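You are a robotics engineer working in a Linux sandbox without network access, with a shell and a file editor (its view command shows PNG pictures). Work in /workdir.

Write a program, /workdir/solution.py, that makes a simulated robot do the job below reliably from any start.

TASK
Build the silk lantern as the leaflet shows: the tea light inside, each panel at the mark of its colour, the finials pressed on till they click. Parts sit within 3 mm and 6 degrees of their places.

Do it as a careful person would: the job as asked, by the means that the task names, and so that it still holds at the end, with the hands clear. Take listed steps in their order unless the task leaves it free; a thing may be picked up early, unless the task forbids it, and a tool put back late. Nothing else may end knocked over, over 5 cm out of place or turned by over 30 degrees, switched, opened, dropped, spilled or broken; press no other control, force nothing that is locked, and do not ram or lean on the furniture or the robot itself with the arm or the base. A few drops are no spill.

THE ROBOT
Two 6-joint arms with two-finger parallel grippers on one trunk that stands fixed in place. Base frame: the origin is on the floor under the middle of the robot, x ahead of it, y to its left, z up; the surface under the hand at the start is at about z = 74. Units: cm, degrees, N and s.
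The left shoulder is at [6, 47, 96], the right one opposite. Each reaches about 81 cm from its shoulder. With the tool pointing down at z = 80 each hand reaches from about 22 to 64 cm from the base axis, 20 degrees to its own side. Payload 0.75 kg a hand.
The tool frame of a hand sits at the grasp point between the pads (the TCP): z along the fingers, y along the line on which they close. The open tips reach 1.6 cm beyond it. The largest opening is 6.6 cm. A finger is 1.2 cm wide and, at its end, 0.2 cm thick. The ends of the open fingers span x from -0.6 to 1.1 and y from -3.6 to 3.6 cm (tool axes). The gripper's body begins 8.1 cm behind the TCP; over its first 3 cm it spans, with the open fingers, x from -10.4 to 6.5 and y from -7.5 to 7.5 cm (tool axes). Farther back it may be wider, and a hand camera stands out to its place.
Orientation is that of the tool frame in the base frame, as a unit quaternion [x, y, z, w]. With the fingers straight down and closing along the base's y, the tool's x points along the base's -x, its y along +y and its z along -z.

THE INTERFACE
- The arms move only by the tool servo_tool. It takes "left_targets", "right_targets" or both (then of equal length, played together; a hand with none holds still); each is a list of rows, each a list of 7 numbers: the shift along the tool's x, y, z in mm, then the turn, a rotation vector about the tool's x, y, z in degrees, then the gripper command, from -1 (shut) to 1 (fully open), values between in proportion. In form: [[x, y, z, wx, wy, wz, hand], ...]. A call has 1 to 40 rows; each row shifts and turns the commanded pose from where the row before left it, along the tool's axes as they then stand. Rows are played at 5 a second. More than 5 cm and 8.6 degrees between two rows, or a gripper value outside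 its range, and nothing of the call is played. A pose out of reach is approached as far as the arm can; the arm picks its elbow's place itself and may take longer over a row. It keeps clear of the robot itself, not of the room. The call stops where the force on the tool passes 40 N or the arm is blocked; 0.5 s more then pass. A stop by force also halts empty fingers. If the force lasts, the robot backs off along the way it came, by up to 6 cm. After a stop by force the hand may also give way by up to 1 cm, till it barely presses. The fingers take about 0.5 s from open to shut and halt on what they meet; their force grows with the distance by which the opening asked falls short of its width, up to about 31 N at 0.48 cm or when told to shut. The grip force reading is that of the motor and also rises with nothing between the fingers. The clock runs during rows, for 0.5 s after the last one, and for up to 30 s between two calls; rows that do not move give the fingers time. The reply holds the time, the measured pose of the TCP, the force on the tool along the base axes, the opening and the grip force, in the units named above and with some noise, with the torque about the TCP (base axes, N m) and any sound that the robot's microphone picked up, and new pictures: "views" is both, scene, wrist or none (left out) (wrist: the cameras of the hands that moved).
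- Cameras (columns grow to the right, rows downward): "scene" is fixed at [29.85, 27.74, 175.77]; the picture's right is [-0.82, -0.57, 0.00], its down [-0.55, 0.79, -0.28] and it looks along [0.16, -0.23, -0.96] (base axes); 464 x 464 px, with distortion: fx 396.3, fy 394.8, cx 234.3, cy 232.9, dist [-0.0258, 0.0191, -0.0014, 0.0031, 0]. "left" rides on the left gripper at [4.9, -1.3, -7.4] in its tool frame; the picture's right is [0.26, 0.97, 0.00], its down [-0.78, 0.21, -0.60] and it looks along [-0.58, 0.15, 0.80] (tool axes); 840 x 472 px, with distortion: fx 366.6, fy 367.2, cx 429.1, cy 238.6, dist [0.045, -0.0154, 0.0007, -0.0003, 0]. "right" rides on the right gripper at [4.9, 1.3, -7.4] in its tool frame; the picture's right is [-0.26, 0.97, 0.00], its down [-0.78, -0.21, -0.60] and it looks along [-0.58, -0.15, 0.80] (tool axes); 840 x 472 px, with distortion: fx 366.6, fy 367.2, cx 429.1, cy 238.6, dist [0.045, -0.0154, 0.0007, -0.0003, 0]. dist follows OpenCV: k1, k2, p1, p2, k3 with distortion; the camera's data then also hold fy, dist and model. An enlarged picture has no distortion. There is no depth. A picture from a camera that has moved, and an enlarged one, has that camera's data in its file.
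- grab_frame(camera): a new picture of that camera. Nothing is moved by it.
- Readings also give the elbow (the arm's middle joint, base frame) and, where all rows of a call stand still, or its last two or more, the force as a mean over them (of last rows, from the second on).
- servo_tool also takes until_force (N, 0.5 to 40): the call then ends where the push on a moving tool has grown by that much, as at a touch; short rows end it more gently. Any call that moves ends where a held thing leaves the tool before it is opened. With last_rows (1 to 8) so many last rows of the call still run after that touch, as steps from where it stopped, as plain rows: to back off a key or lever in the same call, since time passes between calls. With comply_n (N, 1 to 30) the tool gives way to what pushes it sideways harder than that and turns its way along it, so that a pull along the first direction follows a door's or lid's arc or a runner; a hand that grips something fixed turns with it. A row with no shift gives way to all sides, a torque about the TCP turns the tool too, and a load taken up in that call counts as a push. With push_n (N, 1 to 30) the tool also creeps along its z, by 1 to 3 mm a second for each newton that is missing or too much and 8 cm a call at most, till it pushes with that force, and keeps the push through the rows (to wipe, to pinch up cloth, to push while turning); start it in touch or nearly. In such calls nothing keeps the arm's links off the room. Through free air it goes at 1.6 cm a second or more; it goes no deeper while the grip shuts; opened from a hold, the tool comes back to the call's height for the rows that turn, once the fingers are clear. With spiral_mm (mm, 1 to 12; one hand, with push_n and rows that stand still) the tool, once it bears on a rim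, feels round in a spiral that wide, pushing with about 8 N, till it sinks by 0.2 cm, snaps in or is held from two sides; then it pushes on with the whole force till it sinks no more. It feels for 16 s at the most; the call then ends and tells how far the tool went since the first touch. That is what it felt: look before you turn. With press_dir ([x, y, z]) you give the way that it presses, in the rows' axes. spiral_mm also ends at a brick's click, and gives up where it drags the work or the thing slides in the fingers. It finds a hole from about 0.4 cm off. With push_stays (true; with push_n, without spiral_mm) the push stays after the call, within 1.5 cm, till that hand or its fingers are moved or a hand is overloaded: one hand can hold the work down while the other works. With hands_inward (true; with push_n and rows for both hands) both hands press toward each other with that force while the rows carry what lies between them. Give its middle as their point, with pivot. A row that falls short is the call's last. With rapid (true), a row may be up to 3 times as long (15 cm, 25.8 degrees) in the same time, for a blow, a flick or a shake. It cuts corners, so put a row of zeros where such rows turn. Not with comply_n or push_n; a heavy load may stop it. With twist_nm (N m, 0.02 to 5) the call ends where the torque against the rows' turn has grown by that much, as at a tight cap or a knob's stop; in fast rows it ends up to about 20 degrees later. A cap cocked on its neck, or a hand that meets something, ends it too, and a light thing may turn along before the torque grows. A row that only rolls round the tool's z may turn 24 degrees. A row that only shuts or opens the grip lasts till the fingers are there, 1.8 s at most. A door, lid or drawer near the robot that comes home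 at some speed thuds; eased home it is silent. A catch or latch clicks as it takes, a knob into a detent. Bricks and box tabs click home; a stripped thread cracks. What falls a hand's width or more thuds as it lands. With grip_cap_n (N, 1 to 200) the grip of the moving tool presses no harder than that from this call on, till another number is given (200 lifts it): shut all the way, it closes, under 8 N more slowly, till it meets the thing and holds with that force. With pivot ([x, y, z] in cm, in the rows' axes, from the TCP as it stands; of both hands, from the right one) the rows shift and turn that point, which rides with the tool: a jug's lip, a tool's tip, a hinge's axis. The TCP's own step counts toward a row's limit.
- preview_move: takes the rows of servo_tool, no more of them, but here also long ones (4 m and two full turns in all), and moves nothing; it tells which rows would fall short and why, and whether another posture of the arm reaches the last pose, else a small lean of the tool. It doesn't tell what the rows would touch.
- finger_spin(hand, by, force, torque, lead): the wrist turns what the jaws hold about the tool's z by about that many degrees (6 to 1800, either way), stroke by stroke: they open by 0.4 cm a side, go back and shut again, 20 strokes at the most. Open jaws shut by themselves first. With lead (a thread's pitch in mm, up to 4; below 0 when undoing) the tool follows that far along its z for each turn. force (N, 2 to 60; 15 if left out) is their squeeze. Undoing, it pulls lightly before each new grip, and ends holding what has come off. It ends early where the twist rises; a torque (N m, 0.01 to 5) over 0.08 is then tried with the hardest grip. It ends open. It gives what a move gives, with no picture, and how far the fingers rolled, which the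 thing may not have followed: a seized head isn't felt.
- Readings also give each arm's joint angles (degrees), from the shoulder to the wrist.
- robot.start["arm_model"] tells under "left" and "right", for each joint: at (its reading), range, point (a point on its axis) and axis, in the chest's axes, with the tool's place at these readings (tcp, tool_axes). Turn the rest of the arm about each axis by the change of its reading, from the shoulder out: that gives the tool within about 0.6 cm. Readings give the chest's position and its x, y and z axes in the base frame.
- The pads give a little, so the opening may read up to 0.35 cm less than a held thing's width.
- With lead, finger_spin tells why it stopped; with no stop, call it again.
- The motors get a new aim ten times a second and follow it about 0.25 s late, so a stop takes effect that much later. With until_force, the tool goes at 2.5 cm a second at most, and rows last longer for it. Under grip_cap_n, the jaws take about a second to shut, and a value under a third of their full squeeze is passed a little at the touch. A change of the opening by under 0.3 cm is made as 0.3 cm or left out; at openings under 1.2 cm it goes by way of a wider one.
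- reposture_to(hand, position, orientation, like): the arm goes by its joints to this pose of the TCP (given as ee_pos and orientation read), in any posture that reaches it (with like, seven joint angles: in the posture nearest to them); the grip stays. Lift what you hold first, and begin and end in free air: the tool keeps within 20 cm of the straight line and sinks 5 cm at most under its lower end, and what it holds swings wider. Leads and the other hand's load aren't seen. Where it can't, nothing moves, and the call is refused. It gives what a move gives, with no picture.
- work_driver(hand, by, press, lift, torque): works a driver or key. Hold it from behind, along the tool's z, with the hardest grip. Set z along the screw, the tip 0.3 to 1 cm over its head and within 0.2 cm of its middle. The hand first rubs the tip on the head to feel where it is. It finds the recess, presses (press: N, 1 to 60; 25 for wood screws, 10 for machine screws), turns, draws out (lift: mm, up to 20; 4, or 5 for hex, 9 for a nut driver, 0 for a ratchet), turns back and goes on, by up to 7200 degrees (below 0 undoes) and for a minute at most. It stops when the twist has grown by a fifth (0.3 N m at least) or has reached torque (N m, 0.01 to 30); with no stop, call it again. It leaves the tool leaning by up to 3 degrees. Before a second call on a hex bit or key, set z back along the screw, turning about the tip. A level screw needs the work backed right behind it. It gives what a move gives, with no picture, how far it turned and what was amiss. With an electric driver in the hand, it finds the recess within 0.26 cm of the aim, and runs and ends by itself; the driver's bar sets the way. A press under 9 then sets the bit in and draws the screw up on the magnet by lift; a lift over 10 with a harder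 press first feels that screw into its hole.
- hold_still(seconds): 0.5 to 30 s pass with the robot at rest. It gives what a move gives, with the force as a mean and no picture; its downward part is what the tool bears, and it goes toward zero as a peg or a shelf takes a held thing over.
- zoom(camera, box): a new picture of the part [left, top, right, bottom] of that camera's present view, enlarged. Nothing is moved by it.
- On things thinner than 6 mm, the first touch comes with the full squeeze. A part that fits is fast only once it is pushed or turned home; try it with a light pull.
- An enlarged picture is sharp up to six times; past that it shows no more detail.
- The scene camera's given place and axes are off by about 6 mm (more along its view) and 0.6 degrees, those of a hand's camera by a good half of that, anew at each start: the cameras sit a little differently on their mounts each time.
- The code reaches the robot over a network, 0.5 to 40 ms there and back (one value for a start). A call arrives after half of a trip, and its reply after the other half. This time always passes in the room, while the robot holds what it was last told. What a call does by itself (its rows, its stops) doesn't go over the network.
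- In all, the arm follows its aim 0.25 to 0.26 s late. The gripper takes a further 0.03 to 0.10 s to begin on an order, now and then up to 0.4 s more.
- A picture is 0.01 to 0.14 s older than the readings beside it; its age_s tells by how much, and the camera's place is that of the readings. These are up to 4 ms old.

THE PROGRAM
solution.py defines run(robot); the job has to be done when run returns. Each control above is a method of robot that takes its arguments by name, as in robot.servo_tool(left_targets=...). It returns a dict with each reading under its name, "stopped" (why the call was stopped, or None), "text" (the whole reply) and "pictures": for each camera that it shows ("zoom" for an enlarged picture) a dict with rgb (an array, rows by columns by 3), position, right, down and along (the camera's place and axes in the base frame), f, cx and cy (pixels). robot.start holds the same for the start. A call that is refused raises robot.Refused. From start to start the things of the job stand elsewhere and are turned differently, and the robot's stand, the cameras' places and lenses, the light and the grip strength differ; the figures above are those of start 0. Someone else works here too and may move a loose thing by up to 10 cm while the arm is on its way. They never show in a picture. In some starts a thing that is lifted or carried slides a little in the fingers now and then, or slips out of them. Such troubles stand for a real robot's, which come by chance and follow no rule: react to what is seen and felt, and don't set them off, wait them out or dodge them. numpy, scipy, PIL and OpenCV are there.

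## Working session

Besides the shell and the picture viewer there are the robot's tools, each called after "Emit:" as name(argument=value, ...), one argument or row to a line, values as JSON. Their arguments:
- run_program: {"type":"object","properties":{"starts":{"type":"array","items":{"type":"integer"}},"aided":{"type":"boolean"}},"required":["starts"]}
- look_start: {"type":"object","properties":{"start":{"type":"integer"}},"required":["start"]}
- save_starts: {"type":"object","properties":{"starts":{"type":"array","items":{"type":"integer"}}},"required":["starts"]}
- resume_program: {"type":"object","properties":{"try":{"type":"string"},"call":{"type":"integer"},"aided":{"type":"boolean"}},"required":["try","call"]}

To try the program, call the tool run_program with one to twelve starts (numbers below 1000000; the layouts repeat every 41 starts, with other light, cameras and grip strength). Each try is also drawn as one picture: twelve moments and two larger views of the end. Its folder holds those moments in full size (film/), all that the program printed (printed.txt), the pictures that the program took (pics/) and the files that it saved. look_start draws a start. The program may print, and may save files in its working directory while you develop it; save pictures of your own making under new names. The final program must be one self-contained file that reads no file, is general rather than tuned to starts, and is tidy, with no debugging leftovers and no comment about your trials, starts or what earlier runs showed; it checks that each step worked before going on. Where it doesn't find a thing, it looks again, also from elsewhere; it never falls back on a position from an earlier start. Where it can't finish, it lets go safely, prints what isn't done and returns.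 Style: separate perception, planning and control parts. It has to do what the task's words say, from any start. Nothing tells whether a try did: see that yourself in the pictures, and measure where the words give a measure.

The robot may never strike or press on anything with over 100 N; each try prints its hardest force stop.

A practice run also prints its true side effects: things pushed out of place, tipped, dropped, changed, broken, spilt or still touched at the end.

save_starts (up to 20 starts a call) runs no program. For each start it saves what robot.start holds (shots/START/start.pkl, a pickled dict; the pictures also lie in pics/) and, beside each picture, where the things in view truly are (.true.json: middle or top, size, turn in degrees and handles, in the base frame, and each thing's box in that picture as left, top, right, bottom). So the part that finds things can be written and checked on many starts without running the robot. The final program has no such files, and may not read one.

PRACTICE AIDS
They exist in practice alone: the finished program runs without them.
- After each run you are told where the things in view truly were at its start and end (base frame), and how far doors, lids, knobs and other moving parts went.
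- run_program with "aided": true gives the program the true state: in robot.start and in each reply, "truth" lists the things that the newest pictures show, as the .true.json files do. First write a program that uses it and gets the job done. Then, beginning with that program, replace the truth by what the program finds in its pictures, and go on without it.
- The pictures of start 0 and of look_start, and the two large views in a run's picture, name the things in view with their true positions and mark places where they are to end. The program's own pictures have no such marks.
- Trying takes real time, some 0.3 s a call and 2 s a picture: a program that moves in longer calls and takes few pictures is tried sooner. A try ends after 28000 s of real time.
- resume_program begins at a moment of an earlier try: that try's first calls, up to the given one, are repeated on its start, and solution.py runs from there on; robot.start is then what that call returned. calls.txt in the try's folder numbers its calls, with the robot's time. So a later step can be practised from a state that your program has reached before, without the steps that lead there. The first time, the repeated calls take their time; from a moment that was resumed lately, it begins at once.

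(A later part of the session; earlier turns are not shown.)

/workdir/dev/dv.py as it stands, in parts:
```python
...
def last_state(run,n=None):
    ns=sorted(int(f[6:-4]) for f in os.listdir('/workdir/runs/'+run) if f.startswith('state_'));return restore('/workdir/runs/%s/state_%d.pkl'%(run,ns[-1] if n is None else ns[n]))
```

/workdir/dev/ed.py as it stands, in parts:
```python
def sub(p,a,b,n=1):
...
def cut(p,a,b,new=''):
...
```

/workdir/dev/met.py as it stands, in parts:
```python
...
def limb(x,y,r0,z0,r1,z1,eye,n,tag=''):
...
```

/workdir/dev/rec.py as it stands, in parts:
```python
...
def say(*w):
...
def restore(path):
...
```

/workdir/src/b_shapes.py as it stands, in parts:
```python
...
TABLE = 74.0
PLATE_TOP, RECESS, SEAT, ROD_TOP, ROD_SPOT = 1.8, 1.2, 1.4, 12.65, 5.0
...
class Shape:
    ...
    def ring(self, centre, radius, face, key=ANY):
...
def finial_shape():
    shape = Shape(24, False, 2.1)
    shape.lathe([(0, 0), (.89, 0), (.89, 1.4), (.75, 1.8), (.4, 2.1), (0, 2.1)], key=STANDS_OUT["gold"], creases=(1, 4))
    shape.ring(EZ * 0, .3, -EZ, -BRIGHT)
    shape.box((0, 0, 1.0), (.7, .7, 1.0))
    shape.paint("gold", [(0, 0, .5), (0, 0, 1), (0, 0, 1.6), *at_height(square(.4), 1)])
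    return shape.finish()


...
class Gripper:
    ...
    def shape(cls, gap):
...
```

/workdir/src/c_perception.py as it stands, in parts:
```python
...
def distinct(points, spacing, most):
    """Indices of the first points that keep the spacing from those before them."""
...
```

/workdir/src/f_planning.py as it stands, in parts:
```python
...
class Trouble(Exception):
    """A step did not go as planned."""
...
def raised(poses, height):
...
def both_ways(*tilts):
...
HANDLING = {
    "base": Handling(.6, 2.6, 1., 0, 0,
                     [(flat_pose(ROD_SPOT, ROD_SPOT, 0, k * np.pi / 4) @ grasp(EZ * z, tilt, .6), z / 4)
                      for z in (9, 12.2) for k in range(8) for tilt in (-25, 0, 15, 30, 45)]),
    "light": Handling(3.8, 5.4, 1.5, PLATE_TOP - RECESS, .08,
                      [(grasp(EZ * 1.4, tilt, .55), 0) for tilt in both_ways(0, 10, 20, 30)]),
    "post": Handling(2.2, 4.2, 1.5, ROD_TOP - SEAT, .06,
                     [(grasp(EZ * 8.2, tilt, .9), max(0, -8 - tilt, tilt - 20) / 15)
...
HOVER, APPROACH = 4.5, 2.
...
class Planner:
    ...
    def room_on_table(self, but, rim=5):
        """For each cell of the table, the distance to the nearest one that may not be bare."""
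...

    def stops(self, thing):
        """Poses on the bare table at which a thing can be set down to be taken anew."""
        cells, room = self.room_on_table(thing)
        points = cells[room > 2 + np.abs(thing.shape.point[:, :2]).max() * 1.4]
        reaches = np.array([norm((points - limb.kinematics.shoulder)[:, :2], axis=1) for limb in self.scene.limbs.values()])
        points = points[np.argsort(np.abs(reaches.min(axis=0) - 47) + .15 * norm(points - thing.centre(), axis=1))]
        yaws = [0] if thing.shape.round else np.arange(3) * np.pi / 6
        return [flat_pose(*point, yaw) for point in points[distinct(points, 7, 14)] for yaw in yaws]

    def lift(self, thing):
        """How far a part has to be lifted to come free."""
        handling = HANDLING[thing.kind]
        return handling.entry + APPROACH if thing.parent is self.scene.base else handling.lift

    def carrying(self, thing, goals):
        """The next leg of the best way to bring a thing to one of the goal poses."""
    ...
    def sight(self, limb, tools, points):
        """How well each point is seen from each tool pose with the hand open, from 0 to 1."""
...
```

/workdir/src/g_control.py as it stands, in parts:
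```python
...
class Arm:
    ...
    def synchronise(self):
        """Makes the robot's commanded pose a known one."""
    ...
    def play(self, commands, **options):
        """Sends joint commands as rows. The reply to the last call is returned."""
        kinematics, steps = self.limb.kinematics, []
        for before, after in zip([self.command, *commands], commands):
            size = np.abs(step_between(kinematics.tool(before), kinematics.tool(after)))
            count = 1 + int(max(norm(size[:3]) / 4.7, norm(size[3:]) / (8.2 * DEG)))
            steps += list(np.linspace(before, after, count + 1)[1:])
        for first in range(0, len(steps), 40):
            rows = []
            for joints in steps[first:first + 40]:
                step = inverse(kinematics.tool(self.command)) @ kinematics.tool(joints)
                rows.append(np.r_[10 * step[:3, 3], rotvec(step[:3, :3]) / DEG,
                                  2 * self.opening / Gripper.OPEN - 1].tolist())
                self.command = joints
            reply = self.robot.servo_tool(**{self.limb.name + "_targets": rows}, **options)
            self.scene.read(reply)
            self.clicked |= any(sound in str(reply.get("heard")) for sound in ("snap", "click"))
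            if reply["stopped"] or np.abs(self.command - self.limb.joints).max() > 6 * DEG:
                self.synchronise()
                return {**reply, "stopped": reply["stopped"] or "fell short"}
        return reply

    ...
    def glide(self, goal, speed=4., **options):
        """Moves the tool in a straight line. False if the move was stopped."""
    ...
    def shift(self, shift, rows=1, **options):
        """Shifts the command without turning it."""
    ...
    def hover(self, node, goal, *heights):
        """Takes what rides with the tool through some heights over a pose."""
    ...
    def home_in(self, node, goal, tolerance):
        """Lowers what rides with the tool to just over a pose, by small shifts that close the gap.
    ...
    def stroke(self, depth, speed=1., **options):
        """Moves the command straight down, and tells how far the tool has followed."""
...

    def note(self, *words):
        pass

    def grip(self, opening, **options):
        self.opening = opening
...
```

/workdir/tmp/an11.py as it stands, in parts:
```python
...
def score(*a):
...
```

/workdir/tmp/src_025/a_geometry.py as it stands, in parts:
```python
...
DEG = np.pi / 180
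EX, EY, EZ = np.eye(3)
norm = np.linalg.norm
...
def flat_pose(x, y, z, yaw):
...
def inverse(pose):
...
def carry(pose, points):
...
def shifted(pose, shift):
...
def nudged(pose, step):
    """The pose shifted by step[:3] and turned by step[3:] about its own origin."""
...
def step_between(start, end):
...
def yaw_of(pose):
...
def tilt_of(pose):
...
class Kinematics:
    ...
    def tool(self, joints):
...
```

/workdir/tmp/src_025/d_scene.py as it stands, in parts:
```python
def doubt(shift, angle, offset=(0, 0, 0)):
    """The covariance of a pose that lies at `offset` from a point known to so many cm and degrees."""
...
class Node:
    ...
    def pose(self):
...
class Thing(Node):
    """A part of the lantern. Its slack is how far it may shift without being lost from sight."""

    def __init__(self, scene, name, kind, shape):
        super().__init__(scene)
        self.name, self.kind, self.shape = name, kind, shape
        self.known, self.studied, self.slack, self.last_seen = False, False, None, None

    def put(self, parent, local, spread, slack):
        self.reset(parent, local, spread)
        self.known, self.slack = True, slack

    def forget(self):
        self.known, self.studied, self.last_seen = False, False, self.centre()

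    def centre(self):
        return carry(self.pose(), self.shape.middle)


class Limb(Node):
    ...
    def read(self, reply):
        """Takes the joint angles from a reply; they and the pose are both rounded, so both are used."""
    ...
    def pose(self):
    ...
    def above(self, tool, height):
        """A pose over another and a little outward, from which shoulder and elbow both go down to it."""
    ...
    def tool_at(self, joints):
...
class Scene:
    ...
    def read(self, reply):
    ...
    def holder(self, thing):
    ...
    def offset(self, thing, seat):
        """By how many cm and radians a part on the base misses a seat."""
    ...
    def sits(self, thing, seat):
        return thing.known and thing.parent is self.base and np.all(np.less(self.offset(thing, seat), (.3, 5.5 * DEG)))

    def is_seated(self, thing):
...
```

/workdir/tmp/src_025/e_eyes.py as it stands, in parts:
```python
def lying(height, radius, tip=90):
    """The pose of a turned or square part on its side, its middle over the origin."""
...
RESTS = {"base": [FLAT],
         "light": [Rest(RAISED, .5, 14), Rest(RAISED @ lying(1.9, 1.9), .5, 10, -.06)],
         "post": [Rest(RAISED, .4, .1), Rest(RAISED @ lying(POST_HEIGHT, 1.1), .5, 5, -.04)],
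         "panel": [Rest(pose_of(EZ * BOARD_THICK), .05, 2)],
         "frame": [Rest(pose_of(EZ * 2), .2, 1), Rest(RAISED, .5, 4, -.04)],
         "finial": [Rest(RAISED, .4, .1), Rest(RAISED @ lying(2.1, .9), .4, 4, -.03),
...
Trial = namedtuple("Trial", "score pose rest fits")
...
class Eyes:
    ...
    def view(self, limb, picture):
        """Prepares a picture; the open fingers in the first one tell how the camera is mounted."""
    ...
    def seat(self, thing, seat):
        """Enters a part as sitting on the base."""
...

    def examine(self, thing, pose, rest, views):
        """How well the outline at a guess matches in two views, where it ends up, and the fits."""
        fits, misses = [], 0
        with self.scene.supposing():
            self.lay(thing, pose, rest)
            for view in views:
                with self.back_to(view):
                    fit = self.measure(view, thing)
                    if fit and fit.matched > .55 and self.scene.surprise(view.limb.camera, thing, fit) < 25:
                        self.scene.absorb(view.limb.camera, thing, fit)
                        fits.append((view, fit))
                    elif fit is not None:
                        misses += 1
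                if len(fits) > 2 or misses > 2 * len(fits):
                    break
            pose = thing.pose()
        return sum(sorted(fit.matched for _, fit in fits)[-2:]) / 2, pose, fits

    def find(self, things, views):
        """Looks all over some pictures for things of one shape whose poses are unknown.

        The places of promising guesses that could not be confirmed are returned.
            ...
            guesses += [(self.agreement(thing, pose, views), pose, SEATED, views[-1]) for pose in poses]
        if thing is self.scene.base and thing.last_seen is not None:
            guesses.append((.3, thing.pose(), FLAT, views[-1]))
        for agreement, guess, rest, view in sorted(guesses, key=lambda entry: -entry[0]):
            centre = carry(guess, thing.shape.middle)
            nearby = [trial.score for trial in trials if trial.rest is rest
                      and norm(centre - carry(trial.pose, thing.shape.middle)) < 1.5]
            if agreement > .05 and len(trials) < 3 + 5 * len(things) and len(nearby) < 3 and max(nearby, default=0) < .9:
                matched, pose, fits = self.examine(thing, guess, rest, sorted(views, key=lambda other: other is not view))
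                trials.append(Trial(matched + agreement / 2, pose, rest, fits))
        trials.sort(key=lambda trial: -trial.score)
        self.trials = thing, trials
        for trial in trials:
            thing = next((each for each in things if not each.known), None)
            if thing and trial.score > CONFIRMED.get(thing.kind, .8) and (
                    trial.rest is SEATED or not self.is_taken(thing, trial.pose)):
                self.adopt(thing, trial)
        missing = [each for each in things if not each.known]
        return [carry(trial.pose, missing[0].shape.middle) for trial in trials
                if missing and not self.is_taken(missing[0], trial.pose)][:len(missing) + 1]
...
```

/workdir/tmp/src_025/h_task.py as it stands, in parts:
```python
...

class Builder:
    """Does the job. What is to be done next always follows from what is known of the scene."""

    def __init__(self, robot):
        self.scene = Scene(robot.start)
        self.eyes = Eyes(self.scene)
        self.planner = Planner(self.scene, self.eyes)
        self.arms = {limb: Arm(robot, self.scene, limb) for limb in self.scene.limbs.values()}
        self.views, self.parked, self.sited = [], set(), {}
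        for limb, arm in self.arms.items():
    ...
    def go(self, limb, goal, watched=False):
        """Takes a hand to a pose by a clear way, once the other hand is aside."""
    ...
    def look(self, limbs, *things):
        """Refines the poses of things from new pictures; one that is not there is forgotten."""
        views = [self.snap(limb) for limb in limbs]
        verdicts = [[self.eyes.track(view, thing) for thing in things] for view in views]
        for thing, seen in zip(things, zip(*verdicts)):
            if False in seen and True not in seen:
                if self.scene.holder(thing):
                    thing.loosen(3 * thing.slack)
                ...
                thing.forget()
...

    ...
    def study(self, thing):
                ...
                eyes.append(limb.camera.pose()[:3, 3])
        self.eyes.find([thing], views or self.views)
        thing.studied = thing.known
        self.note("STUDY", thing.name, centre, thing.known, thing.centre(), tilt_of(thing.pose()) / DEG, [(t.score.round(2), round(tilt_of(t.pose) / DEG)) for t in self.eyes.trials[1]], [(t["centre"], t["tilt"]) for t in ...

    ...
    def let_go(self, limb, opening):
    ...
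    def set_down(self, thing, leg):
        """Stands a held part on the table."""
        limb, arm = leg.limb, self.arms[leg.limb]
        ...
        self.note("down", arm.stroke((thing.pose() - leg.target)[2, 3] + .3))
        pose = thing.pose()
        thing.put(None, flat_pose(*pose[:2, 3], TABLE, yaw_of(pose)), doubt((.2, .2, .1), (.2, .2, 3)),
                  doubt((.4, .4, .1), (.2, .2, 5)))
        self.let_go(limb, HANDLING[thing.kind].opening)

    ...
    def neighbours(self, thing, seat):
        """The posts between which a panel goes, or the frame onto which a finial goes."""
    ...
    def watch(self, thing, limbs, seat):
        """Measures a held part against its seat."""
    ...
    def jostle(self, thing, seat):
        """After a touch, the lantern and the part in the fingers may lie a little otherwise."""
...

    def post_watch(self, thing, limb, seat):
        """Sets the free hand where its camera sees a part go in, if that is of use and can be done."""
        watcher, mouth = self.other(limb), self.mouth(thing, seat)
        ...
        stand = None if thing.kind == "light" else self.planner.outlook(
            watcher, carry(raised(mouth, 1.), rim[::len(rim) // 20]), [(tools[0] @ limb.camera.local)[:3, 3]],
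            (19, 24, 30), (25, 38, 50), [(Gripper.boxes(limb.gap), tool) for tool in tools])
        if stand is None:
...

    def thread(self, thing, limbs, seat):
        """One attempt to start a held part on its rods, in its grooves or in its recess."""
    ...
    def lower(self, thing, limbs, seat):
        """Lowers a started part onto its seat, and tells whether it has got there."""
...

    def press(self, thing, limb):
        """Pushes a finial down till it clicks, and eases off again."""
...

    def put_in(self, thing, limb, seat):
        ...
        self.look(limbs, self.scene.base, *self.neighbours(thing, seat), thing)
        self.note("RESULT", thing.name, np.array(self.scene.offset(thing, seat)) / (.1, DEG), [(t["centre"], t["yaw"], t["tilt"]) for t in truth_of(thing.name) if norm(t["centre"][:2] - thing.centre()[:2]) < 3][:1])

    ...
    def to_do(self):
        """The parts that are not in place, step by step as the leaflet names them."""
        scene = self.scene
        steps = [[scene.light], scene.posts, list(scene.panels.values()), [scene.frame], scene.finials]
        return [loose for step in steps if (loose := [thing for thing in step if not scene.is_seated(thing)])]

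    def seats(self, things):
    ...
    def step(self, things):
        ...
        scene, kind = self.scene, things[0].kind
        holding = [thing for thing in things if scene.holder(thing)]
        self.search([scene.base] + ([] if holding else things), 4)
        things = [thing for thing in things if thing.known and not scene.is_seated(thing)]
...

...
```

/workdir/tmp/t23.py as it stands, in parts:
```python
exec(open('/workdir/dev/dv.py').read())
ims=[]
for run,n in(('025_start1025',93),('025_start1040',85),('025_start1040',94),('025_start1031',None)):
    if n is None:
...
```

View /workdir/tmp/a.png

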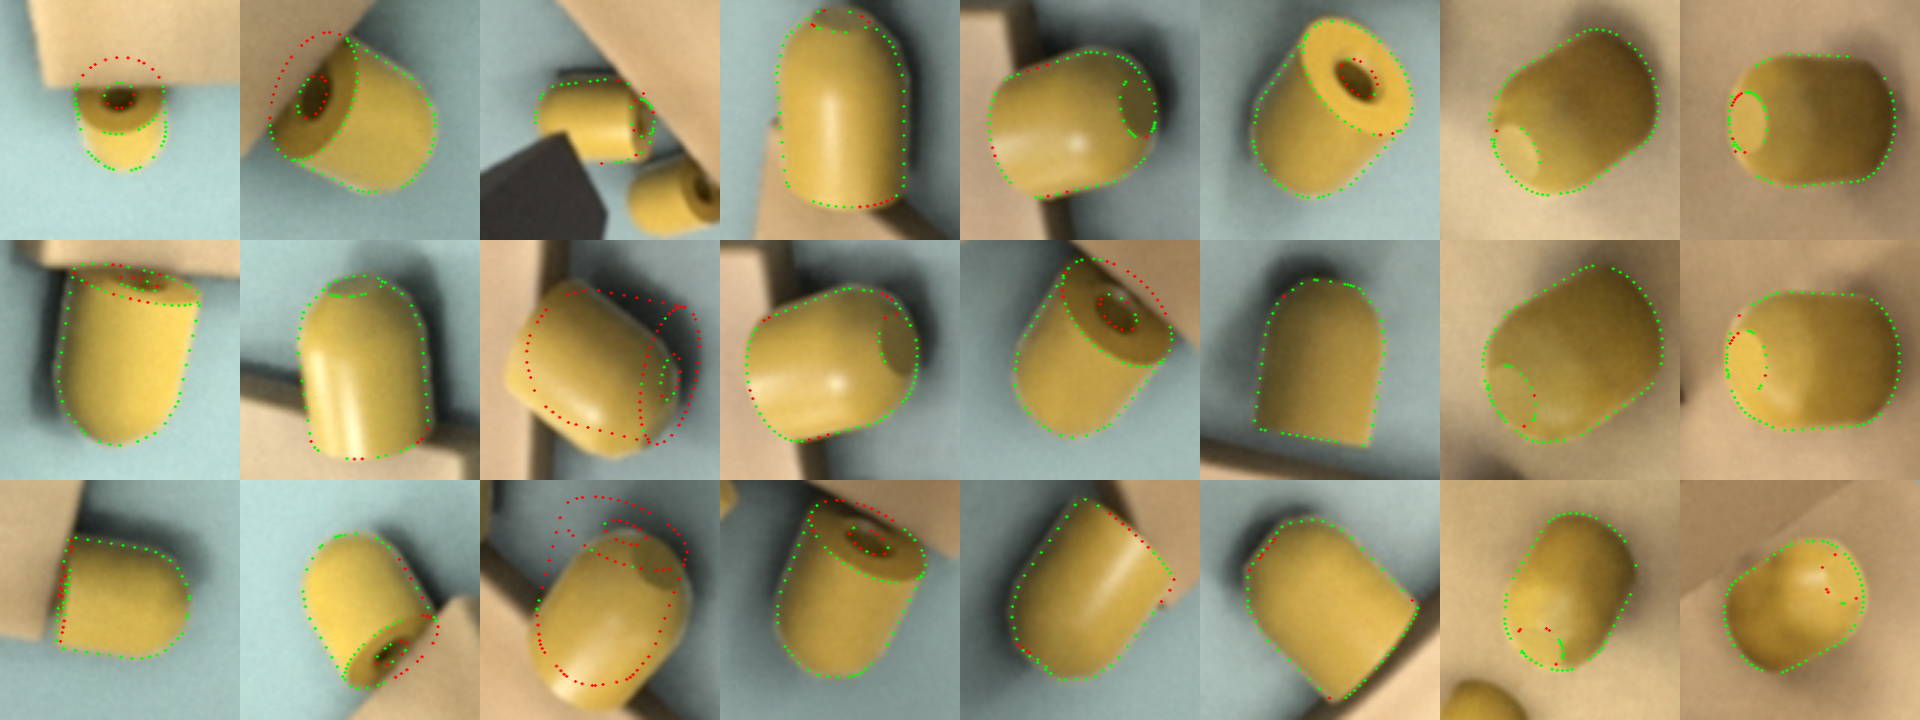

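```bash
cd /workdir && python - <<'E'
exec(open('dev/ed.py').read())
sub('b_shapes.py','shape.ring(EZ * 0, .3, -EZ','shape.ring(EZ * 0, .35, -EZ')
# --- finder
sub('e_eyes.py','''    def examine(self, thing, pose, rest, views):
        """How well the outline at a guess matches in two views, where it ends up, and the fits."""''','''    def examine(self, thing, pose, rest, views, agreement):
        """Tries a guess: it scores by how well the outline matches in two views, and by its colours."""''')
sub('e_eyes.py','''        return sum(sorted(fit.matched for _, fit in fits)[-2:]) / 2, pose, fits

    def find(self, things, views):
        """Looks all over some pictures for things of one shape whose poses are unknown.
''','''        return Trial((sum(sorted(fit.matched for _, fit in fits)[-2:]) + agreement) / 2, pose, rest, fits)

    def sweep(self, thing, near, views):
        """Tries all directions in which a thing may lie on its side near a pose."""
        centre = carry(near, thing.shape.middle)
        agreement = self.agreement(thing, near, views)
        views = sorted(views, key=lambda view: norm((view.limb.tool_at(view.joints) @ view.limb.camera.local)[:3, 3] - centre))
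        return [self.examine(thing, flat_pose(*centre[:2], TABLE, yaw * DEG) @ rest.pose, rest, views, agreement + rest.odds)
                for rest in RESTS[thing.kind][1:] for yaw in range(0, 360, 30)]

    def find(self, things, views, thorough=False):
        """Looks all over some pictures for things of one shape whose poses are unknown.
''')
sub('e_eyes.py','''                matched, pose, fits = self.examine(thing, guess, rest, sorted(views, key=lambda other: other is not view))
                trials.append(Trial(matched + agreement / 2, pose, rest, fits))
        trials.sort(key=lambda trial: -trial.score)
''','''                trials.append(self.examine(thing, guess, rest, sorted(views, key=lambda other: other is not view), agreement))
        best = max(trials, key=lambda trial: trial.score, default=None)
        if thorough and best and best.score < 1:
            trials += self.sweep(thing, best.pose, views)
        trials.sort(key=lambda trial: -trial.score)
''')
sub('h_task.py','self.eyes.find([thing], views or self.views)','self.eyes.find([thing], views or self.views, thorough=True)')
sub('h_task.py','[(t.score.round(2), round(tilt_of(t.pose) / DEG)) for t in self.eyes.trials[1]]','[(round(float(t.score), 2), round(tilt_of(t.pose) / DEG)) for t in self.eyes.trials[1][:5]]')
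# --- settled parts
sub('d_scene.py','''    """A part of the lantern. Its slack is how far it may shift without being lost from sight."""
''','''    """A part of the lantern. Its slack is how far it may shift without being lost from sight.

    It is settled once it has clicked home or further parts have been built onto it.
    """
''')
sub('d_scene.py','''        self.known, self.studied, self.slack, self.last_seen = False, False, None, None
''','''        self.known = self.studied = self.settled = False
        self.slack = self.last_seen = None
''')
sub('d_scene.py','''        return thing.known and thing.parent is self.base and np.all(np.less(self.offset(thing, seat), (.3, 5.5 * DEG)))
''','''        allowed = (2, np.pi) if thing.settled else (.3, 5.5 * DEG)
        return thing.known and thing.parent is self.base and np.all(np.less(self.offset(thing, seat), allowed))
''')
sub('h_task.py','''            if False in seen and True not in seen:
''','''            if False in seen and True not in seen and not thing.settled:
''')
E
cat > tmp/t24.py <<'E'
exec(open('/workdir/dev/dv.py').read())
for run,n in(('025_start1025',93),('025_start1025',108),('025_start1040',85),('025_start1040',94),('025_start1040',109),('025_start1031',82),('025_start1025',66),('025_start1031',72)):
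    b=restore('runs/%s/state_%d.pkl'%(run,max(int(f[6:-4]) for f in os.listdir('runs/'+run) if f.startswith('state_') and int(f[6:-4])<=n)));sc=b.scene;th=b.eyes.trials[0];th.shape=finial_shape();th.known=False
    t0=time.time();b.eyes.find([th],b.views[-3:],True)
    print(run,n,'%.1fs'%(time.time()-t0),th.known,[(round(float(t.score),2),round(tilt_of(t.pose)/DEG),round(np.arctan2(t.pose[1,2],t.pose[0,2])/DEG)) for t in b.eyes.trials[1][:7]])
E
python tmp/t24.py
```

```text
Traceback (most recent call last):
  File "/workdir/tmp/t24.py", line 4, in <module>
    t0=time.time();b.eyes.find([th],b.views[-3:],True)
                   ~~~~~~~~~~~^^^^^^^^^^^^^^^^^^^^^^^^
  File "/workdir/src/e_eyes.py", line 235, in find
    poses = [self.scene.base.pose() @ seat for seat in self.scene.free_seats(thing.kind)]
                                                       ~~~~~~~~~~~~~~~~~~~~~^^^^^^^^^^^^
  File "/workdir/src/d_scene.py", line 195, in free_seats
    if not any(self.sits(thing, seat) for thing in self.things if thing.kind == kind)]
           ~~~^^^^^^^^^^^^^^^^^^^^^^^^^^^^^^^^^^^^^^^^^^^^^^^^^^^^^^^^^^^^^^^^^^^^^^^
  File "/workdir/src/d_scene.py", line 195, in <genexpr>
    if not any(self.sits(thing, seat) for thing in self.things if thing.kind == kind)]
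               ~~~~~~~~~^^^^^^^^^^^^^
  File "/workdir/src/d_scene.py", line 187, in sits
    allowed = (2, np.pi) if thing.settled else (.3, 5.5 * DEG)
                            ^^^^^^^^^^^^^
AttributeError: 'Thing' object has no attribute 'settled'
```

```bash
cd /workdir && sed -i 's/^for run,n in/Thing.settled=False\nfor run,n in/' tmp/t24.py && python tmp/t24.py
```

```text
025_start1025 93 8.3s True [(0.9, 90, -1), (0.9, 89, -1), (0.55, 79, -11), (0.47, 80, 178), (0.46, 75, -166), (0.19, 0, 0), (0.18, 0, 0)]
025_start1025 108 9.6s True [(0.93, 90, -1), (0.93, 90, -1), (0.92, 90, -1), (0.9, 91, -1), (0.89, 91, -1), (0.18, 0, 0), (0.17, 0, 0)]
025_start1040 85 7.5s True [(0.93, 93, -99), (0.93, 92, -99), (0.89, 93, -100), (0.89, 92, -99), (0.16, 0, 0), (0.16, 0, 0), (0.16, 90, 179)]
025_start1040 94 9.4s True [(0.93, 91, -71), (0.92, 92, -71), (0.92, 91, -71), (0.91, 91, -70), (0.91, 91, -70), (0.18, 0, 0), (0.18, 0, 0)]
025_start1040 109 8.3s True [(0.96, 91, -71), (0.96, 91, -72), (0.95, 91, -71), (0.95, 91, -72), (0.94, 91, -71), (0.19, 0, 0), (0.18, 0, 0)]
025_start1031 82 8.8s True [(1.03, 125, -84), (1.03, 126, -85), (1.03, 125, -84), (1.01, 125, -84), (0.56, 84, -131), (0.54, 85, -132), (0.19, 0, 0)]
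025_start1025 66 2.5s True [(1.05, 0, 131), (0.51, 93, -29), (0.5, 93, -30), (0.46, 111, 162), (0.15, 125, 54), (0.14, 90, -166), (0.1, 90, 131)]
025_start1031 72 2.9s True [(1.05, 0, 108), (0.52, 102, -44), (0.5, 90, -30), (0.18, 90, 30), (0.16, 90, 2), (0.16, 125, 112), (0.16, 125, 81)]
```

```bash
cd /workdir && python - <<'E'
exec(open('dev/ed.py').read())
cut('f_planning.py','    def stops(self, thing):','    def lift(self, thing):','''    def stops(self, thing):
        """Poses on the bare table at which a thing can be set down to be taken anew."""
        (cells, room), shape = self.room_on_table(thing), thing.shape
        on_its_side = abs(thing.pose()[2, 2]) < .75
        points = cells[room > 2 + (shape.radius if on_its_side else np.abs(shape.point[:, :2]).max() * 1.4)]
        reaches = np.array([norm((points - limb.kinematics.shoulder)[:, :2], axis=1) for limb in self.scene.limbs.values()])
        points = points[np.argsort(np.abs(reaches.min(axis=0) - 47) + .15 * norm(points - thing.centre(), axis=1))]
        points = points[distinct(points, 7, 14)]
        stops = [flat_pose(*point, yaw * DEG) for point in points for yaw in ((0,) if shape.round else (0, 30, 60))]
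        if on_its_side:
            side = lying(shape.height, HANDLING[thing.kind].width / 2)
            stops += [flat_pose(*point, yaw * DEG) @ side for point in points[:4] for yaw in range(0, 360, 45)]
        return stops

''')
sub('f_planning.py','for tilt in both_ways(0, 10, 20, 30)]),\n    "post"','for tilt in both_ways(0, 10, 20, 30, 45, 90)]),\n    "post"')
sub('g_control.py','> 6 * DEG:','> 9 * DEG:')
sub('g_control.py','''    def note(self, *words):
        pass

''','''    def press(self, most=34.):
        """Pushes straight down till a click is heard or the force is at its limit, and eases off again."""
        start = self.limb.tool.pose()
        for _ in range(22):
            drift = (self.limb.tool.pose() - start)[:3, 3]
            self.note("press", drift * 10, self.limb.force)
            if self.clicked or norm(self.limb.force) > most or not self.shift(-drift * (.4, .4, 0) - .3 * EZ, 2):
                break
        self.glide(self.limb.tool.pose())

    def note(self, *words):
        pass

''')
sub('h_task.py','''        """Stands a held part on the table."""''','''        """Puts a held part on the table."""''')
sub('h_task.py','''        pose = thing.pose()
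        thing.put(None, flat_pose(*pose[:2, 3], TABLE, yaw_of(pose)), doubt((.2, .2, .1), (.2, .2, 3)),
                  doubt((.4, .4, .1), (.2, .2, 5)))
''','''        thing.put(None, nudged(leg.target, step_between(leg.target, thing.pose()) * (1, 1, 0, 0, 0, 1)),
                  doubt((.2, .2, .1), (.2, .2, 3)), doubt((.4, .4, .1), (.2, .2, 5)))
        thing.studied = leg.target[2, 2] > .75
''')
sub('h_task.py','''    def post_watch(self, thing, limb, seat):
        """Sets the free hand where its camera sees a part go in, if that is of use and can be done."""''','''    def post_watch(self, thing, limb, seat, used):
        """Sets the free hand where its camera sees a part go in from a new side, if that can be done."""''')
sub('h_task.py','''[(tools[0] @ limb.camera.local)[:3, 3]],
''','''[(tools[0] @ limb.camera.local)[:3, 3], *used],
''')
cut('h_task.py','    def press(self, thing, limb):','        self.note("RESULT"','''    def insert(self, thing, limbs, seat):
        """One attempt to bring a held part onto its seat. If it fails, the part is lifted clear again."""
        arm, seated = self.arms[limbs[-1]], False
        arm.clicked = False
        try:
            seated = self.thread(thing, limbs, seat) and self.lower(thing, limbs, seat)
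        except Trouble:
            if not arm.clicked:
                raise
        finally:
            if not (seated or arm.clicked):
                depth = (self.mouth(thing, seat) - thing.pose())[2, 3]
                arm.glide(raised(arm.limb.tool.pose(), depth + APPROACH + .5), speed=3)
        return seated or arm.clicked

    def put_in(self, thing, limb, seat):
        """Takes a held part to its seat and lets go of it there."""
        arm, handling, used = self.arms[limb], HANDLING[thing.kind], []
        for _ in range(4):
            limbs = [*self.post_watch(thing, limb, seat, used), limb]
            for height in sorted({max(ROD_TOP + 1 - seat[2, 3] - handling.entry, APPROACH + .5), APPROACH + .5}, reverse=True):
                self.go(limb, limb.above(self.mouth(thing, seat) @ inverse(thing.local), height), watched=True)
                self.watch(thing, limbs, seat)
            if any(self.insert(thing, limbs, seat) for _ in range(3)):
                break
            used += [watcher.camera.pose()[:3, 3] for watcher in limbs[:-1]]
        else:
            raise Trouble(f"the {thing.name} does not go in")
        if thing.kind == "finial":
            for _ in range(2):
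                arm.press()
            thing.settled = True
        self.jostle(thing, seat)
        self.eyes.seat(thing, seat)
        self.let_go(limb, handling.opening)
        self.look(limbs, self.scene.base, *self.neighbours(thing, seat), thing)
''')
sub('h_task.py','self.note("RESULT", thing.name,','self.note("RESULT", arm.clicked, thing.name,')
sub('h_task.py','''        holding = [thing for thing in things if scene.holder(thing)]
''','''        for thing in scene.things:
            thing.settled |= STEPS.index(thing.kind) < STEPS.index(kind) and thing is not scene.base
        holding = [thing for thing in things if scene.holder(thing)]
''')
sub('h_task.py','''        scene = self.scene
        steps = [[scene.light], scene.posts, list(scene.panels.values()), [scene.frame], scene.finials]
        return [loose for step in steps if (loose := [thing for thing in step if not scene.is_seated(thing)])]
''','''        loose = [thing for thing in self.scene.things if not self.scene.is_seated(thing)]
        return [step for kind in STEPS[1:] if (step := [thing for thing in loose if thing.kind == kind])]
''')
sub('h_task.py','''class Builder:
''','''STEPS = ("base", "light", "post", "panel", "frame", "finial")


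class Builder:
''')
E
cat >> dev/rec.py <<'E'
def spiral_hook():
    count=[0];thread=Builder.thread
    def seek(self,thing,limbs,seat):
        arm,handling=self.arms[limbs[-1]],HANDLING[thing.kind];limb=arm.limb
        if thing.kind not in('finial','post') or getattr(thing,'tried',0)>=2:return thread(self,thing,limbs,seat)
        thing.tried=getattr(thing,'tried',0)+1;count[0]+=1;a=count[0]*2.4
        arm.hover(thing,self.mouth(thing,seat),1.3);self.watch(thing,limbs,seat)
        mouth=self.mouth(thing,seat);off=.22*np.array([np.cos(a),np.sin(a),0]);b0=self.scene.base.pose();l0=thing.local
        left=arm.home_in(thing,shifted(mouth,off),handling.play);arm.stroke(left+.15)
        say('SPIRAL from',step_between(mouth,thing.pose())[:3]*10,limb.force)
        down=limb.kinematics.tool(arm.command)[:3,:3].T@-EZ
        r=arm.robot.servo_tool(**{limb.name+'_targets':[[0,0,0,0,0,0,-1]]*3},push_n=8,spiral_mm=5,press_dir=down.tolist())
        self.scene.read(r);arm.clicked|='snap' in str(r.get('heard'))
        say('SPIRAL to',step_between(mouth,thing.pose())[:3]*10,limb.force);arm.synchronise();self.jostle(thing,seat);self.watch(thing,limbs,seat)
        error=step_between(self.mouth(thing,seat),thing.pose())
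        say('SPIRAL seen',np.r_[error[:3]*10,error[3:]/DEG],'base moved',step_between(b0,self.scene.base.pose())*10,'in hand',step_between(l0,thing.local)*[10,10,10,57,57,57])
        return error[2]<-.5
    Builder.thread=seek
E
python - <<'E'
s=open('/workdir/dev/mk.sh').read()
s=s.replace("    try:\n","    if 1500<=S<2000 or 2500<=S<3000:spiral_hook()\n    try:\n")
open('/workdir/dev/mk.sh','w').write(s)
E
bash dev/mk.sh; python -c "print([(s,s%41) for s in (1517,1532,2501,2510)])"
```

```text
[(1517, 0), (1532, 15), (2501, 0), (2510, 9)]
```

Emit:
run_program(
  starts=[0,5,6,15,2,1532,2510],
  aided=true,
)

```text
start 0: the program ran to its end; ended at 1864 s after 1193 calls; force stops 0; side effects: none; picture: runs/026_start0/film.png
truly, at the start (base frame, cm): lantern base middle [47.6, -0.8, 80.3], turned -178.0 degrees; grooved post middle [50.7, -18.0, 79.5], turned -92.0 degrees; grooved post middle [57.2, -18.2, 79.5], turned -92.0 degrees; grooved post middle [50.5, -24.0, 79.5], turned -92.0 degrees; grooved post middle [57.0, -24.2, 79.5], turned -92.0 degrees; battery tea light middle [30.7, 17.6, 76.4], turned 99.0 degrees; red silk panel middle [45.8, 25.4, 79.3], turned -89.0 degrees; blue silk panel middle [56.8, 25.6, 79.3], turned -89.0 degrees; black silk panel middle [51.3, 25.5, 79.3], turned -89.0 degrees; yellow silk panel middle [40.3, 25.3, 79.3], turned -89.0 degrees; lantern top frame middle [39.1, -25.1, 76.4], turned -92.0 degrees; gold finial middle [52.0, -28.4, 75.8], turned 79.0 degrees; gold finial middle [56.6, -29.9, 75.8], turned 88.0 degrees; gold finial middle [52.6, -35.8, 75.8], turned -164.0 degrees; gold finial middle [60.7, -35.8, 74.9], turned -90.0 degrees; post board middle [45.9, -25.3, 75.2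], turned -92.0 degrees
truly, at the end (base frame, cm): lantern base middle [33.3, 3.1, 80.3], turned -169.0 degrees; grooved post middle [27.5, 7.1, 80.1], turned 12.0 degrees; grooved post middle [29.3, -2.7, 80.1], turned -80.0 degrees; grooved post middle [37.4, 9.0, 80.1], turned -80.0 degrees; grooved post middle [39.1, -1.0, 80.1], turned -170.0 degrees; battery tea light middle [33.3, 3.1, 77.1], turned -73.0 degrees; red silk panel middle [32.5, 8.0, 80.3], turned 11.0 degrees; black silk panel middle [34.2, -1.8, 80.3], turned 10.0 degrees; yellow silk panel middle [38.3, 4.0, 80.3], turned -80.0 degrees; lantern top frame middle [33.3, 3.0, 85.3], turned -169.0 degrees; gold finial middle [39.2, -0.9, 86.8], turned 25.0 degrees; gold finial middle [27.5, 7.1, 86.8], turned 164.0 degrees; gold finial middle [37.3, 8.9, 86.8], turned 169.0 degrees; gold finial middle [29.3, -2.7, 86.8], turned -113.0 degrees; post board middle [45.9, -25.3, 75.2], turned -92.0 degrees; panel board middle [45.8, 25.4, 75.3], turned -89.0 degrees
The lantern is built.
calls 1193 pictures 239 t 1864.2 real 2514 s, in calls 2093 s

start 5: the program ran to its end; ended at 167 s after 62 calls; force stops 0; side effects: none; picture: runs/026_start5/film.png
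truly, at the start (base frame, cm): lantern base middle [44.1, 13.0, 80.3], turned 78.0 degrees; grooved post middle [46.3, -3.1, 79.5], turned -89.0 degrees; grooved post middle [52.7, -2.9, 79.5], turned -89.0 degrees; grooved post middle [46.4, -9.1, 79.5], turned -89.0 degrees; grooved post middle [52.9, -8.9, 79.5], turned -89.0 degrees; battery tea light middle [30.8, 24.5, 76.4], turned 82.0 degrees; red silk panel middle [40.3, 32.8, 79.3], turned -92.0 degrees; blue silk panel middle [51.3, 32.5, 79.3], turned -92.0 degrees; black silk panel middle [45.8, 32.7, 79.3], turned -92.0 degrees; yellow silk panel middle [34.8, 33.0, 79.3], turned -92.0 degrees; lantern top frame middle [35.1, -10.9, 76.4], turned -89.0 degrees; gold finial middle [45.8, -13.7, 75.8], turned -118.0 degrees; gold finial middle [50.4, -13.0, 75.8], turned -43.0 degrees; gold finial middle [47.2, -19.8, 75.8], turned 91.0 degrees; gold finial middle [49.8, -28.0, 75.0], turned -123.0 degrees; post board middle [41.9, -10.7, 75.2], turned -89.0 degrees
truly, at the end (base frame, cm): lantern base middle [35.2, 10.1, 80.3], turned 92.0 degrees; grooved post middle [46.3, -3.1, 79.5], turned -89.0 degrees; grooved post middle [52.7, -2.9, 79.5], turned -89.0 degrees; grooved post middle [46.4, -9.1, 79.5], turned -89.0 degrees; grooved post middle [52.9, -8.9, 79.5], turned -89.0 degrees; battery tea light middle [30.8, 24.5, 76.4], turned 82.0 degrees; red silk panel middle [40.3, 32.8, 79.3], turned -92.0 degrees; blue silk panel middle [51.3, 32.5, 79.3], turned -92.0 degrees; black silk panel middle [45.8, 32.7, 79.3], turned -92.0 degrees; yellow silk panel middle [34.8, 33.0, 79.3], turned -92.0 degrees; lantern top frame middle [35.1, -10.9, 76.4], turned -89.0 degrees; gold finial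 middle [45.8, -13.7, 75.8], turned -118.0 degrees; gold finial middle [50.4, -13.0, 75.8], turned -43.0 degrees; gold finial middle [47.2, -19.8, 75.8], turned 91.0 degrees; gold finial middle [49.8, -28.0, 75.0], turned -123.0 degrees; panel board middle [40.4, 32.8, 75.3], turned -92.0 degrees
EXC
calls 61 pictures 16 t 166.5 real 292 s, in calls 102 s

start 6: the program ran to its end; ended at 2649 s after 1809 calls; force stops 0; side effects: none; picture: runs/026_start6/film.png
truly, at the start (base frame, cm): lantern base middle [45.2, 5.6, 80.3], turned -119.0 degrees; grooved post middle [48.9, -12.0, 79.5], turned -90.0 degrees; grooved post middle [55.4, -12.0, 79.5], turned -90.0 degrees; grooved post middle [48.9, -18.0, 79.5], turned -90.0 degrees; grooved post middle [55.4, -18.0, 79.5], turned -90.0 degrees; battery tea light middle [30.5, 22.9, 76.5], turned -156.0 degrees; red silk panel middle [45.3, 26.7, 79.3], turned -90.0 degrees; blue silk panel middle [56.3, 26.7, 79.3], turned -90.0 degrees; black silk panel middle [50.8, 26.7, 79.3], turned -90.0 degrees; yellow silk panel middle [39.8, 26.6, 79.3], turned -90.0 degrees; lantern top frame middle [37.6, -19.4, 76.4], turned -90.0 degrees; gold finial middle [46.8, -23.2, 75.8], turned 49.0 degrees; gold finial middle [53.2, -22.8, 75.8], turned -98.0 degrees; gold finial middle [47.6, -33.2, 74.9], turned 155.0 degrees; gold finial middle [60.4, -29.8, 75.0], turned -53.0 degrees; panel board middle [45.4, 26.7, 75.3], turned -90.0 degrees
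truly, at the end (base frame, cm): lantern base middle [34.0, 7.0, 80.3], turned -89.0 degrees; grooved post middle [39.1, 2.1, 80.1], turned -89.0 degrees; grooved post middle [29.0, 2.0, 80.1], turned 0.0 degrees; grooved post middle [38.9, 12.1, 80.1], turned -179.0 degrees; grooved post middle [29.0, 12.0, 80.1], turned -90.0 degrees; battery tea light middle [34.0, 7.0, 77.1], turned 94.0 degrees; red silk panel middle [29.0, 6.9, 80.3], turned 91.0 degrees; blue silk panel middle [34.1, 2.0, 80.3], turned 0.0 degrees; black silk panel middle [39.0, 7.1, 80.3], turned -89.0 degrees; yellow silk panel middle [33.9, 12.0, 80.3], turned -180.0 degrees; lantern top frame middle [34.0, 7.0, 85.3], turned 91.0 degrees; gold finial middle [39.0, 12.1, 86.8], turned 10.0 degrees; gold finial middle [39.1, 2.1, 86.9], turned -74.0 degrees; gold finial middle [29.1, 2.0, 86.9], turned 84.0 degrees; gold finial middle [29.0, 12.0, 86.9], turned 14.0 degrees; panel board middle [45.4, 26.7, 75.3], turned -90.0 degrees
Trouble: the arm met something on its way
Trouble: the finial does not go in
The lantern is built.
calls 1809 pictures 319 t 2649.2 real 3850 s, in calls 3314 s

start 15: the program ran to its end; ended at 2904 s after 1889 calls; force stops 9, the hardest at 49 N; side effects: none; picture: runs/026_start15/film.png
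truly, at the start (base frame, cm): lantern base middle [46.9, 0.9, 80.3], turned 23.0 degrees; grooved post middle [49.5, -17.0, 79.5], turned -87.0 degrees; grooved post middle [56.0, -16.7, 79.5], turned -87.0 degrees; grooved post middle [49.8, -23.0, 79.5], turned -87.0 degrees; grooved post middle [56.3, -22.6, 79.5], turned -87.0 degrees; battery tea light middle [35.6, 28.3, 76.7], turned 172.0 degrees; red silk panel middle [46.7, 23.7, 79.3], turned -88.0 degrees; blue silk panel middle [57.6, 24.1, 79.3], turned -88.0 degrees; black silk panel middle [52.1, 23.9, 79.3], turned -88.0 degrees; yellow silk panel middle [41.2, 23.5, 79.3], turned -88.0 degrees; lantern top frame middle [38.6, -25.0, 76.4], turned -87.0 degrees; gold finial middle [48.3, -28.3, 75.8], turned 3.0 degrees; gold finial middle [57.8, -31.3, 75.8], turned -103.0 degrees; gold finial middle [54.9, -37.0, 74.9], turned 170.0 degrees; gold finial middle [58.5, -36.8, 74.9], turned 19.0 degrees; post board middle [45.3, -24.7, 75.2], turned -87.0 degrees
truly, at the end (base frame, cm): lantern base middle [32.3, 3.7, 80.3], turned -6.0 degrees; grooved post middle [26.9, -0.8, 80.1], turned -97.0 degrees; battery tea light middle [32.4, 3.7, 77.1], turned -43.0 degrees; red silk panel middle [31.8, -1.4, 80.3], turned -6.0 degrees; yellow silk panel middle [27.4, 4.2, 80.3], turned 85.0 degrees; lantern top frame middle [32.4, 3.7, 85.3], turned 84.0 degrees; gold finial middle [37.8, 8.2, 86.8], turned -58.0 degrees; gold finial middle [27.8, 9.1, 86.8], turned -89.0 degrees; gold finial middle [36.8, -1.8, 86.8], turned 4.0 degrees; gold finial middle [53.1, -40.1, 74.9], turned -130.0 degrees; post board middle [44.8, -24.6, 75.2], turned -89.0 degrees; panel board middle [46.9, 23.7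, 75.3], turned -88.0 degrees
Trouble: the hand does not settle
Trouble: the arm met something on its way
Trouble: the arm met something on its way
Trouble: the top frame has slipped out of the fingers
Trouble: the hand met something
Trouble: the hand met something
Trouble: the hand met something
Trouble: the hand met something
Trouble: the hand met something
Trouble: the hand met something
Trouble: the hand met something
Trouble: the hand met something
Trouble: the hand met something
Not in place: finial
calls 1889 pictures 366 t 2904.1 real 4045 s, in calls 3388 s

start 2: the program ran to its end; ended at 854 s after 577 calls; force stops 0; side effects: panel red is still touched; picture: runs/026_start2/film.png
truly, at the start (base frame, cm): lantern base middle [46.8, 5.8, 80.3], turned 14.0 degrees; grooved post middle [47.3, -11.4, 79.5], turned -89.0 degrees; grooved post middle [53.8, -11.3, 79.5], turned -89.0 degrees; grooved post middle [47.4, -17.4, 79.5], turned -89.0 degrees; grooved post middle [53.9, -17.3, 79.5], turned -89.0 degrees; battery tea light middle [32.4, 24.2, 76.7], turned -149.0 degrees; red silk panel middle [46.0, 25.7, 79.3], turned -83.0 degrees; blue silk panel middle [56.9, 27.1, 79.3], turned -83.0 degrees; black silk panel middle [51.5, 26.4, 79.3], turned -83.0 degrees; yellow silk panel middle [40.6, 25.0, 79.3], turned -83.0 degrees; lantern top frame middle [36.1, -19.0, 76.4], turned -89.0 degrees; gold finial middle [48.0, -23.1, 75.8], turned 91.0 degrees; gold finial middle [55.9, -21.0, 75.8], turned 38.0 degrees; gold finial middle [53.9, -28.0, 75.8], turned 91.0 degrees; panel board middle [46.1, 25.7, 75.3], turned -83.0 degrees; post board middle [42.9, -18.9, 75.2], turned -89.0 degrees
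truly, at the end (base frame, cm): lantern base middle [34.5, 2.0, 80.3], turned -19.0 degrees; grooved post middle [31.4, 8.5, 80.1], turned -19.0 degrees; grooved post middle [28.2, -1.0, 80.1], turned -111.0 degrees; grooved post middle [40.9, 5.1, 80.1], turned -109.0 degrees; grooved post middle [37.6, -4.3, 80.1], turned -19.0 degrees; battery tea light middle [34.6, 2.0, 77.1], turned -17.0 degrees; red silk panel middle [46.2, 25.5, 82.8], turned -82.0 degrees; blue silk panel middle [56.9, 27.1, 79.3], turned -83.0 degrees; black silk panel middle [51.4, 26.4, 79.3], turned -83.0 degrees; yellow silk panel middle [29.8, 3.7, 80.3], turned -109.0 degrees; lantern top frame middle [36.1, -19.1, 76.4], turned -89.0 degrees; gold finial middle [48.0, -23.1, 75.8], turned 91.0 degrees; gold finial middle [55.8, -21.1, 75.8], turned 38.0 degrees; gold finial middle [51.5, -33.2, 75.0], turned 66.0 degrees; gold finial middle [53.8, -28.0, 75.8], turned 91.0 degrees; panel board middle [46.1, 25.7, 75.3], turned -83.0 degrees
EXC
calls 576 pictures 108 t 853.6 real 1114 s, in calls 861 s

start 1532: the program ran to its end; ended at 783 s after 376 calls; force stops 0; side effects: none; picture: runs/026_start1532/film.png
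truly, at the start (base frame, cm): lantern base middle [46.9, 0.9, 80.3], turned 23.0 degrees; grooved post middle [49.5, -17.0, 79.5], turned -87.0 degrees; grooved post middle [56.0, -16.7, 79.5], turned -87.0 degrees; grooved post middle [49.8, -23.0, 79.5], turned -87.0 degrees; grooved post middle [56.3, -22.6, 79.5], turned -87.0 degrees; battery tea light middle [35.6, 28.3, 76.7], turned 172.0 degrees; red silk panel middle [46.7, 23.7, 79.3], turned -88.0 degrees; blue silk panel middle [57.6, 24.1, 79.3], turned -88.0 degrees; black silk panel middle [52.1, 23.9, 79.3], turned -88.0 degrees; yellow silk panel middle [41.2, 23.5, 79.3], turned -88.0 degrees; lantern top frame middle [38.6, -25.0, 76.4], turned -87.0 degrees; gold finial middle [48.3, -28.3, 75.8], turned 3.0 degrees; gold finial middle [57.8, -31.3, 75.8], turned -103.0 degrees; gold finial middle [54.9, -37.0, 74.9], turned 170.0 degrees; gold finial middle [58.5, -36.8, 74.9], turned 19.0 degrees; post board middle [45.3, -24.7, 75.2], turned -87.0 degrees
truly, at the end (base frame, cm): lantern base middle [38.7, -1.4, 80.3], turned -9.0 degrees; grooved post middle [49.5, -17.0, 79.5], turned -87.0 degrees; grooved post middle [56.0, -16.6, 79.5], turned -87.0 degrees; grooved post middle [49.8, -23.0, 79.5], turned -87.0 degrees; grooved post middle [56.3, -22.6, 79.5], turned -87.0 degrees; battery tea light middle [35.6, 28.3, 76.7], turned 172.0 degrees; red silk panel middle [46.7, 23.7, 79.3], turned -88.0 degrees; blue silk panel middle [57.6, 24.1, 79.3], turned -88.0 degrees; black silk panel middle [52.1, 23.9, 79.3], turned -88.0 degrees; yellow silk panel middle [41.2, 23.5, 79.3], turned -88.0 degrees; lantern top frame middle [38.6, -25.0, 76.4], turned -87.0 degrees; gold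 finial middle [44.5, 2.7, 86.8], turned -38.0 degrees; gold finial middle [34.6, 4.3, 86.8], turned -46.0 degrees; gold finial middle [42.8, -7.2, 86.8], turned -17.0 degrees; gold finial middle [33.0, -5.6, 86.8], turned 127.0 degrees; post board middle [45.3, -24.7, 75.2], turned -87.0 degrees
Trouble: the base is not where it was
The lantern is built.
calls 376 pictures 94 t 783.1 real 894 s, in calls 634 s

start 2510: the program ran to its end; ended at 9223 s after 6204 calls; force stops 0; side effects: none; picture: runs/026_start2510/film.png
truly, at the start (base frame, cm): lantern base middle [49.9, 5.9, 80.3], turned -115.0 degrees; grooved post middle [55.0, -13.6, 79.5], turned -87.0 degrees; grooved post middle [61.5, -13.3, 79.5], turned -87.0 degrees; grooved post middle [55.3, -19.6, 79.5], turned -87.0 degrees; grooved post middle [61.7, -19.3, 79.5], turned -87.0 degrees; battery tea light middle [36.4, 24.8, 76.7], turned 162.0 degrees; red silk panel middle [49.8, 26.2, 79.3], turned -91.0 degrees; blue silk panel middle [60.8, 26.0, 79.3], turned -91.0 degrees; black silk panel middle [55.3, 26.1, 79.3], turned -91.0 degrees; yellow silk panel middle [44.3, 26.3, 79.3], turned -91.0 degrees; lantern top frame middle [44.0, -21.6, 76.4], turned -87.0 degrees; gold finial middle [56.0, -25.2, 75.8], turned 93.0 degrees; gold finial middle [63.4, -23.2, 75.8], turned -27.0 degrees; gold finial middle [60.1, -26.8, 75.8], turned -87.0 degrees; gold finial middle [64.6, -33.2, 74.9], turned 3.0 degrees; panel board middle [50.0, 26.1, 75.3], turned -91.0 degrees
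truly, at the end (base frame, cm): lantern base middle [41.5, 10.4, 80.3], turned -93.0 degrees; grooved post middle [46.8, 15.1, 80.1], turned -3.0 degrees; grooved post middle [36.3, 5.8, 80.1], turned -93.0 degrees; grooved post middle [36.8, 15.7, 80.1], turned -6.0 degrees; grooved post middle [46.2, 5.2, 80.1], turned -93.0 degrees; battery tea light middle [36.5, 24.8, 76.7], turned 162.0 degrees; red silk panel middle [36.6, 10.7, 80.3], turned -93.0 degrees; blue silk panel middle [41.2, 5.5, 80.3], turned -3.0 degrees; black silk panel middle [46.5, 10.1, 80.3], turned -94.0 degrees; yellow silk panel middle [46.7, 40.6, 74.1], turned -1.0 degrees; lantern top frame middle [44.0, -21.6, 76.4], turned -87.0 degrees; gold finial middle [56.0, -25.2, 75.8], turned 93.0 degrees; gold finial middle [63.4, -23.2, 75.8], turned -27.0 degrees; gold finial middle [60.1, -26.8, 75.8], turned -87.0 degrees; gold finial middle [64.8, -33.2, 74.9], turned 3.0 degrees; panel board middle [50.0, 26.1, 75.3], turned -91.0 degrees
Trouble: the hand does not settle
Trouble: the yellow panel does not go in
Not in place: yellow panel
calls 6204 pictures 1187 t 9223.4 real 13433 s, in calls 11822 s
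```

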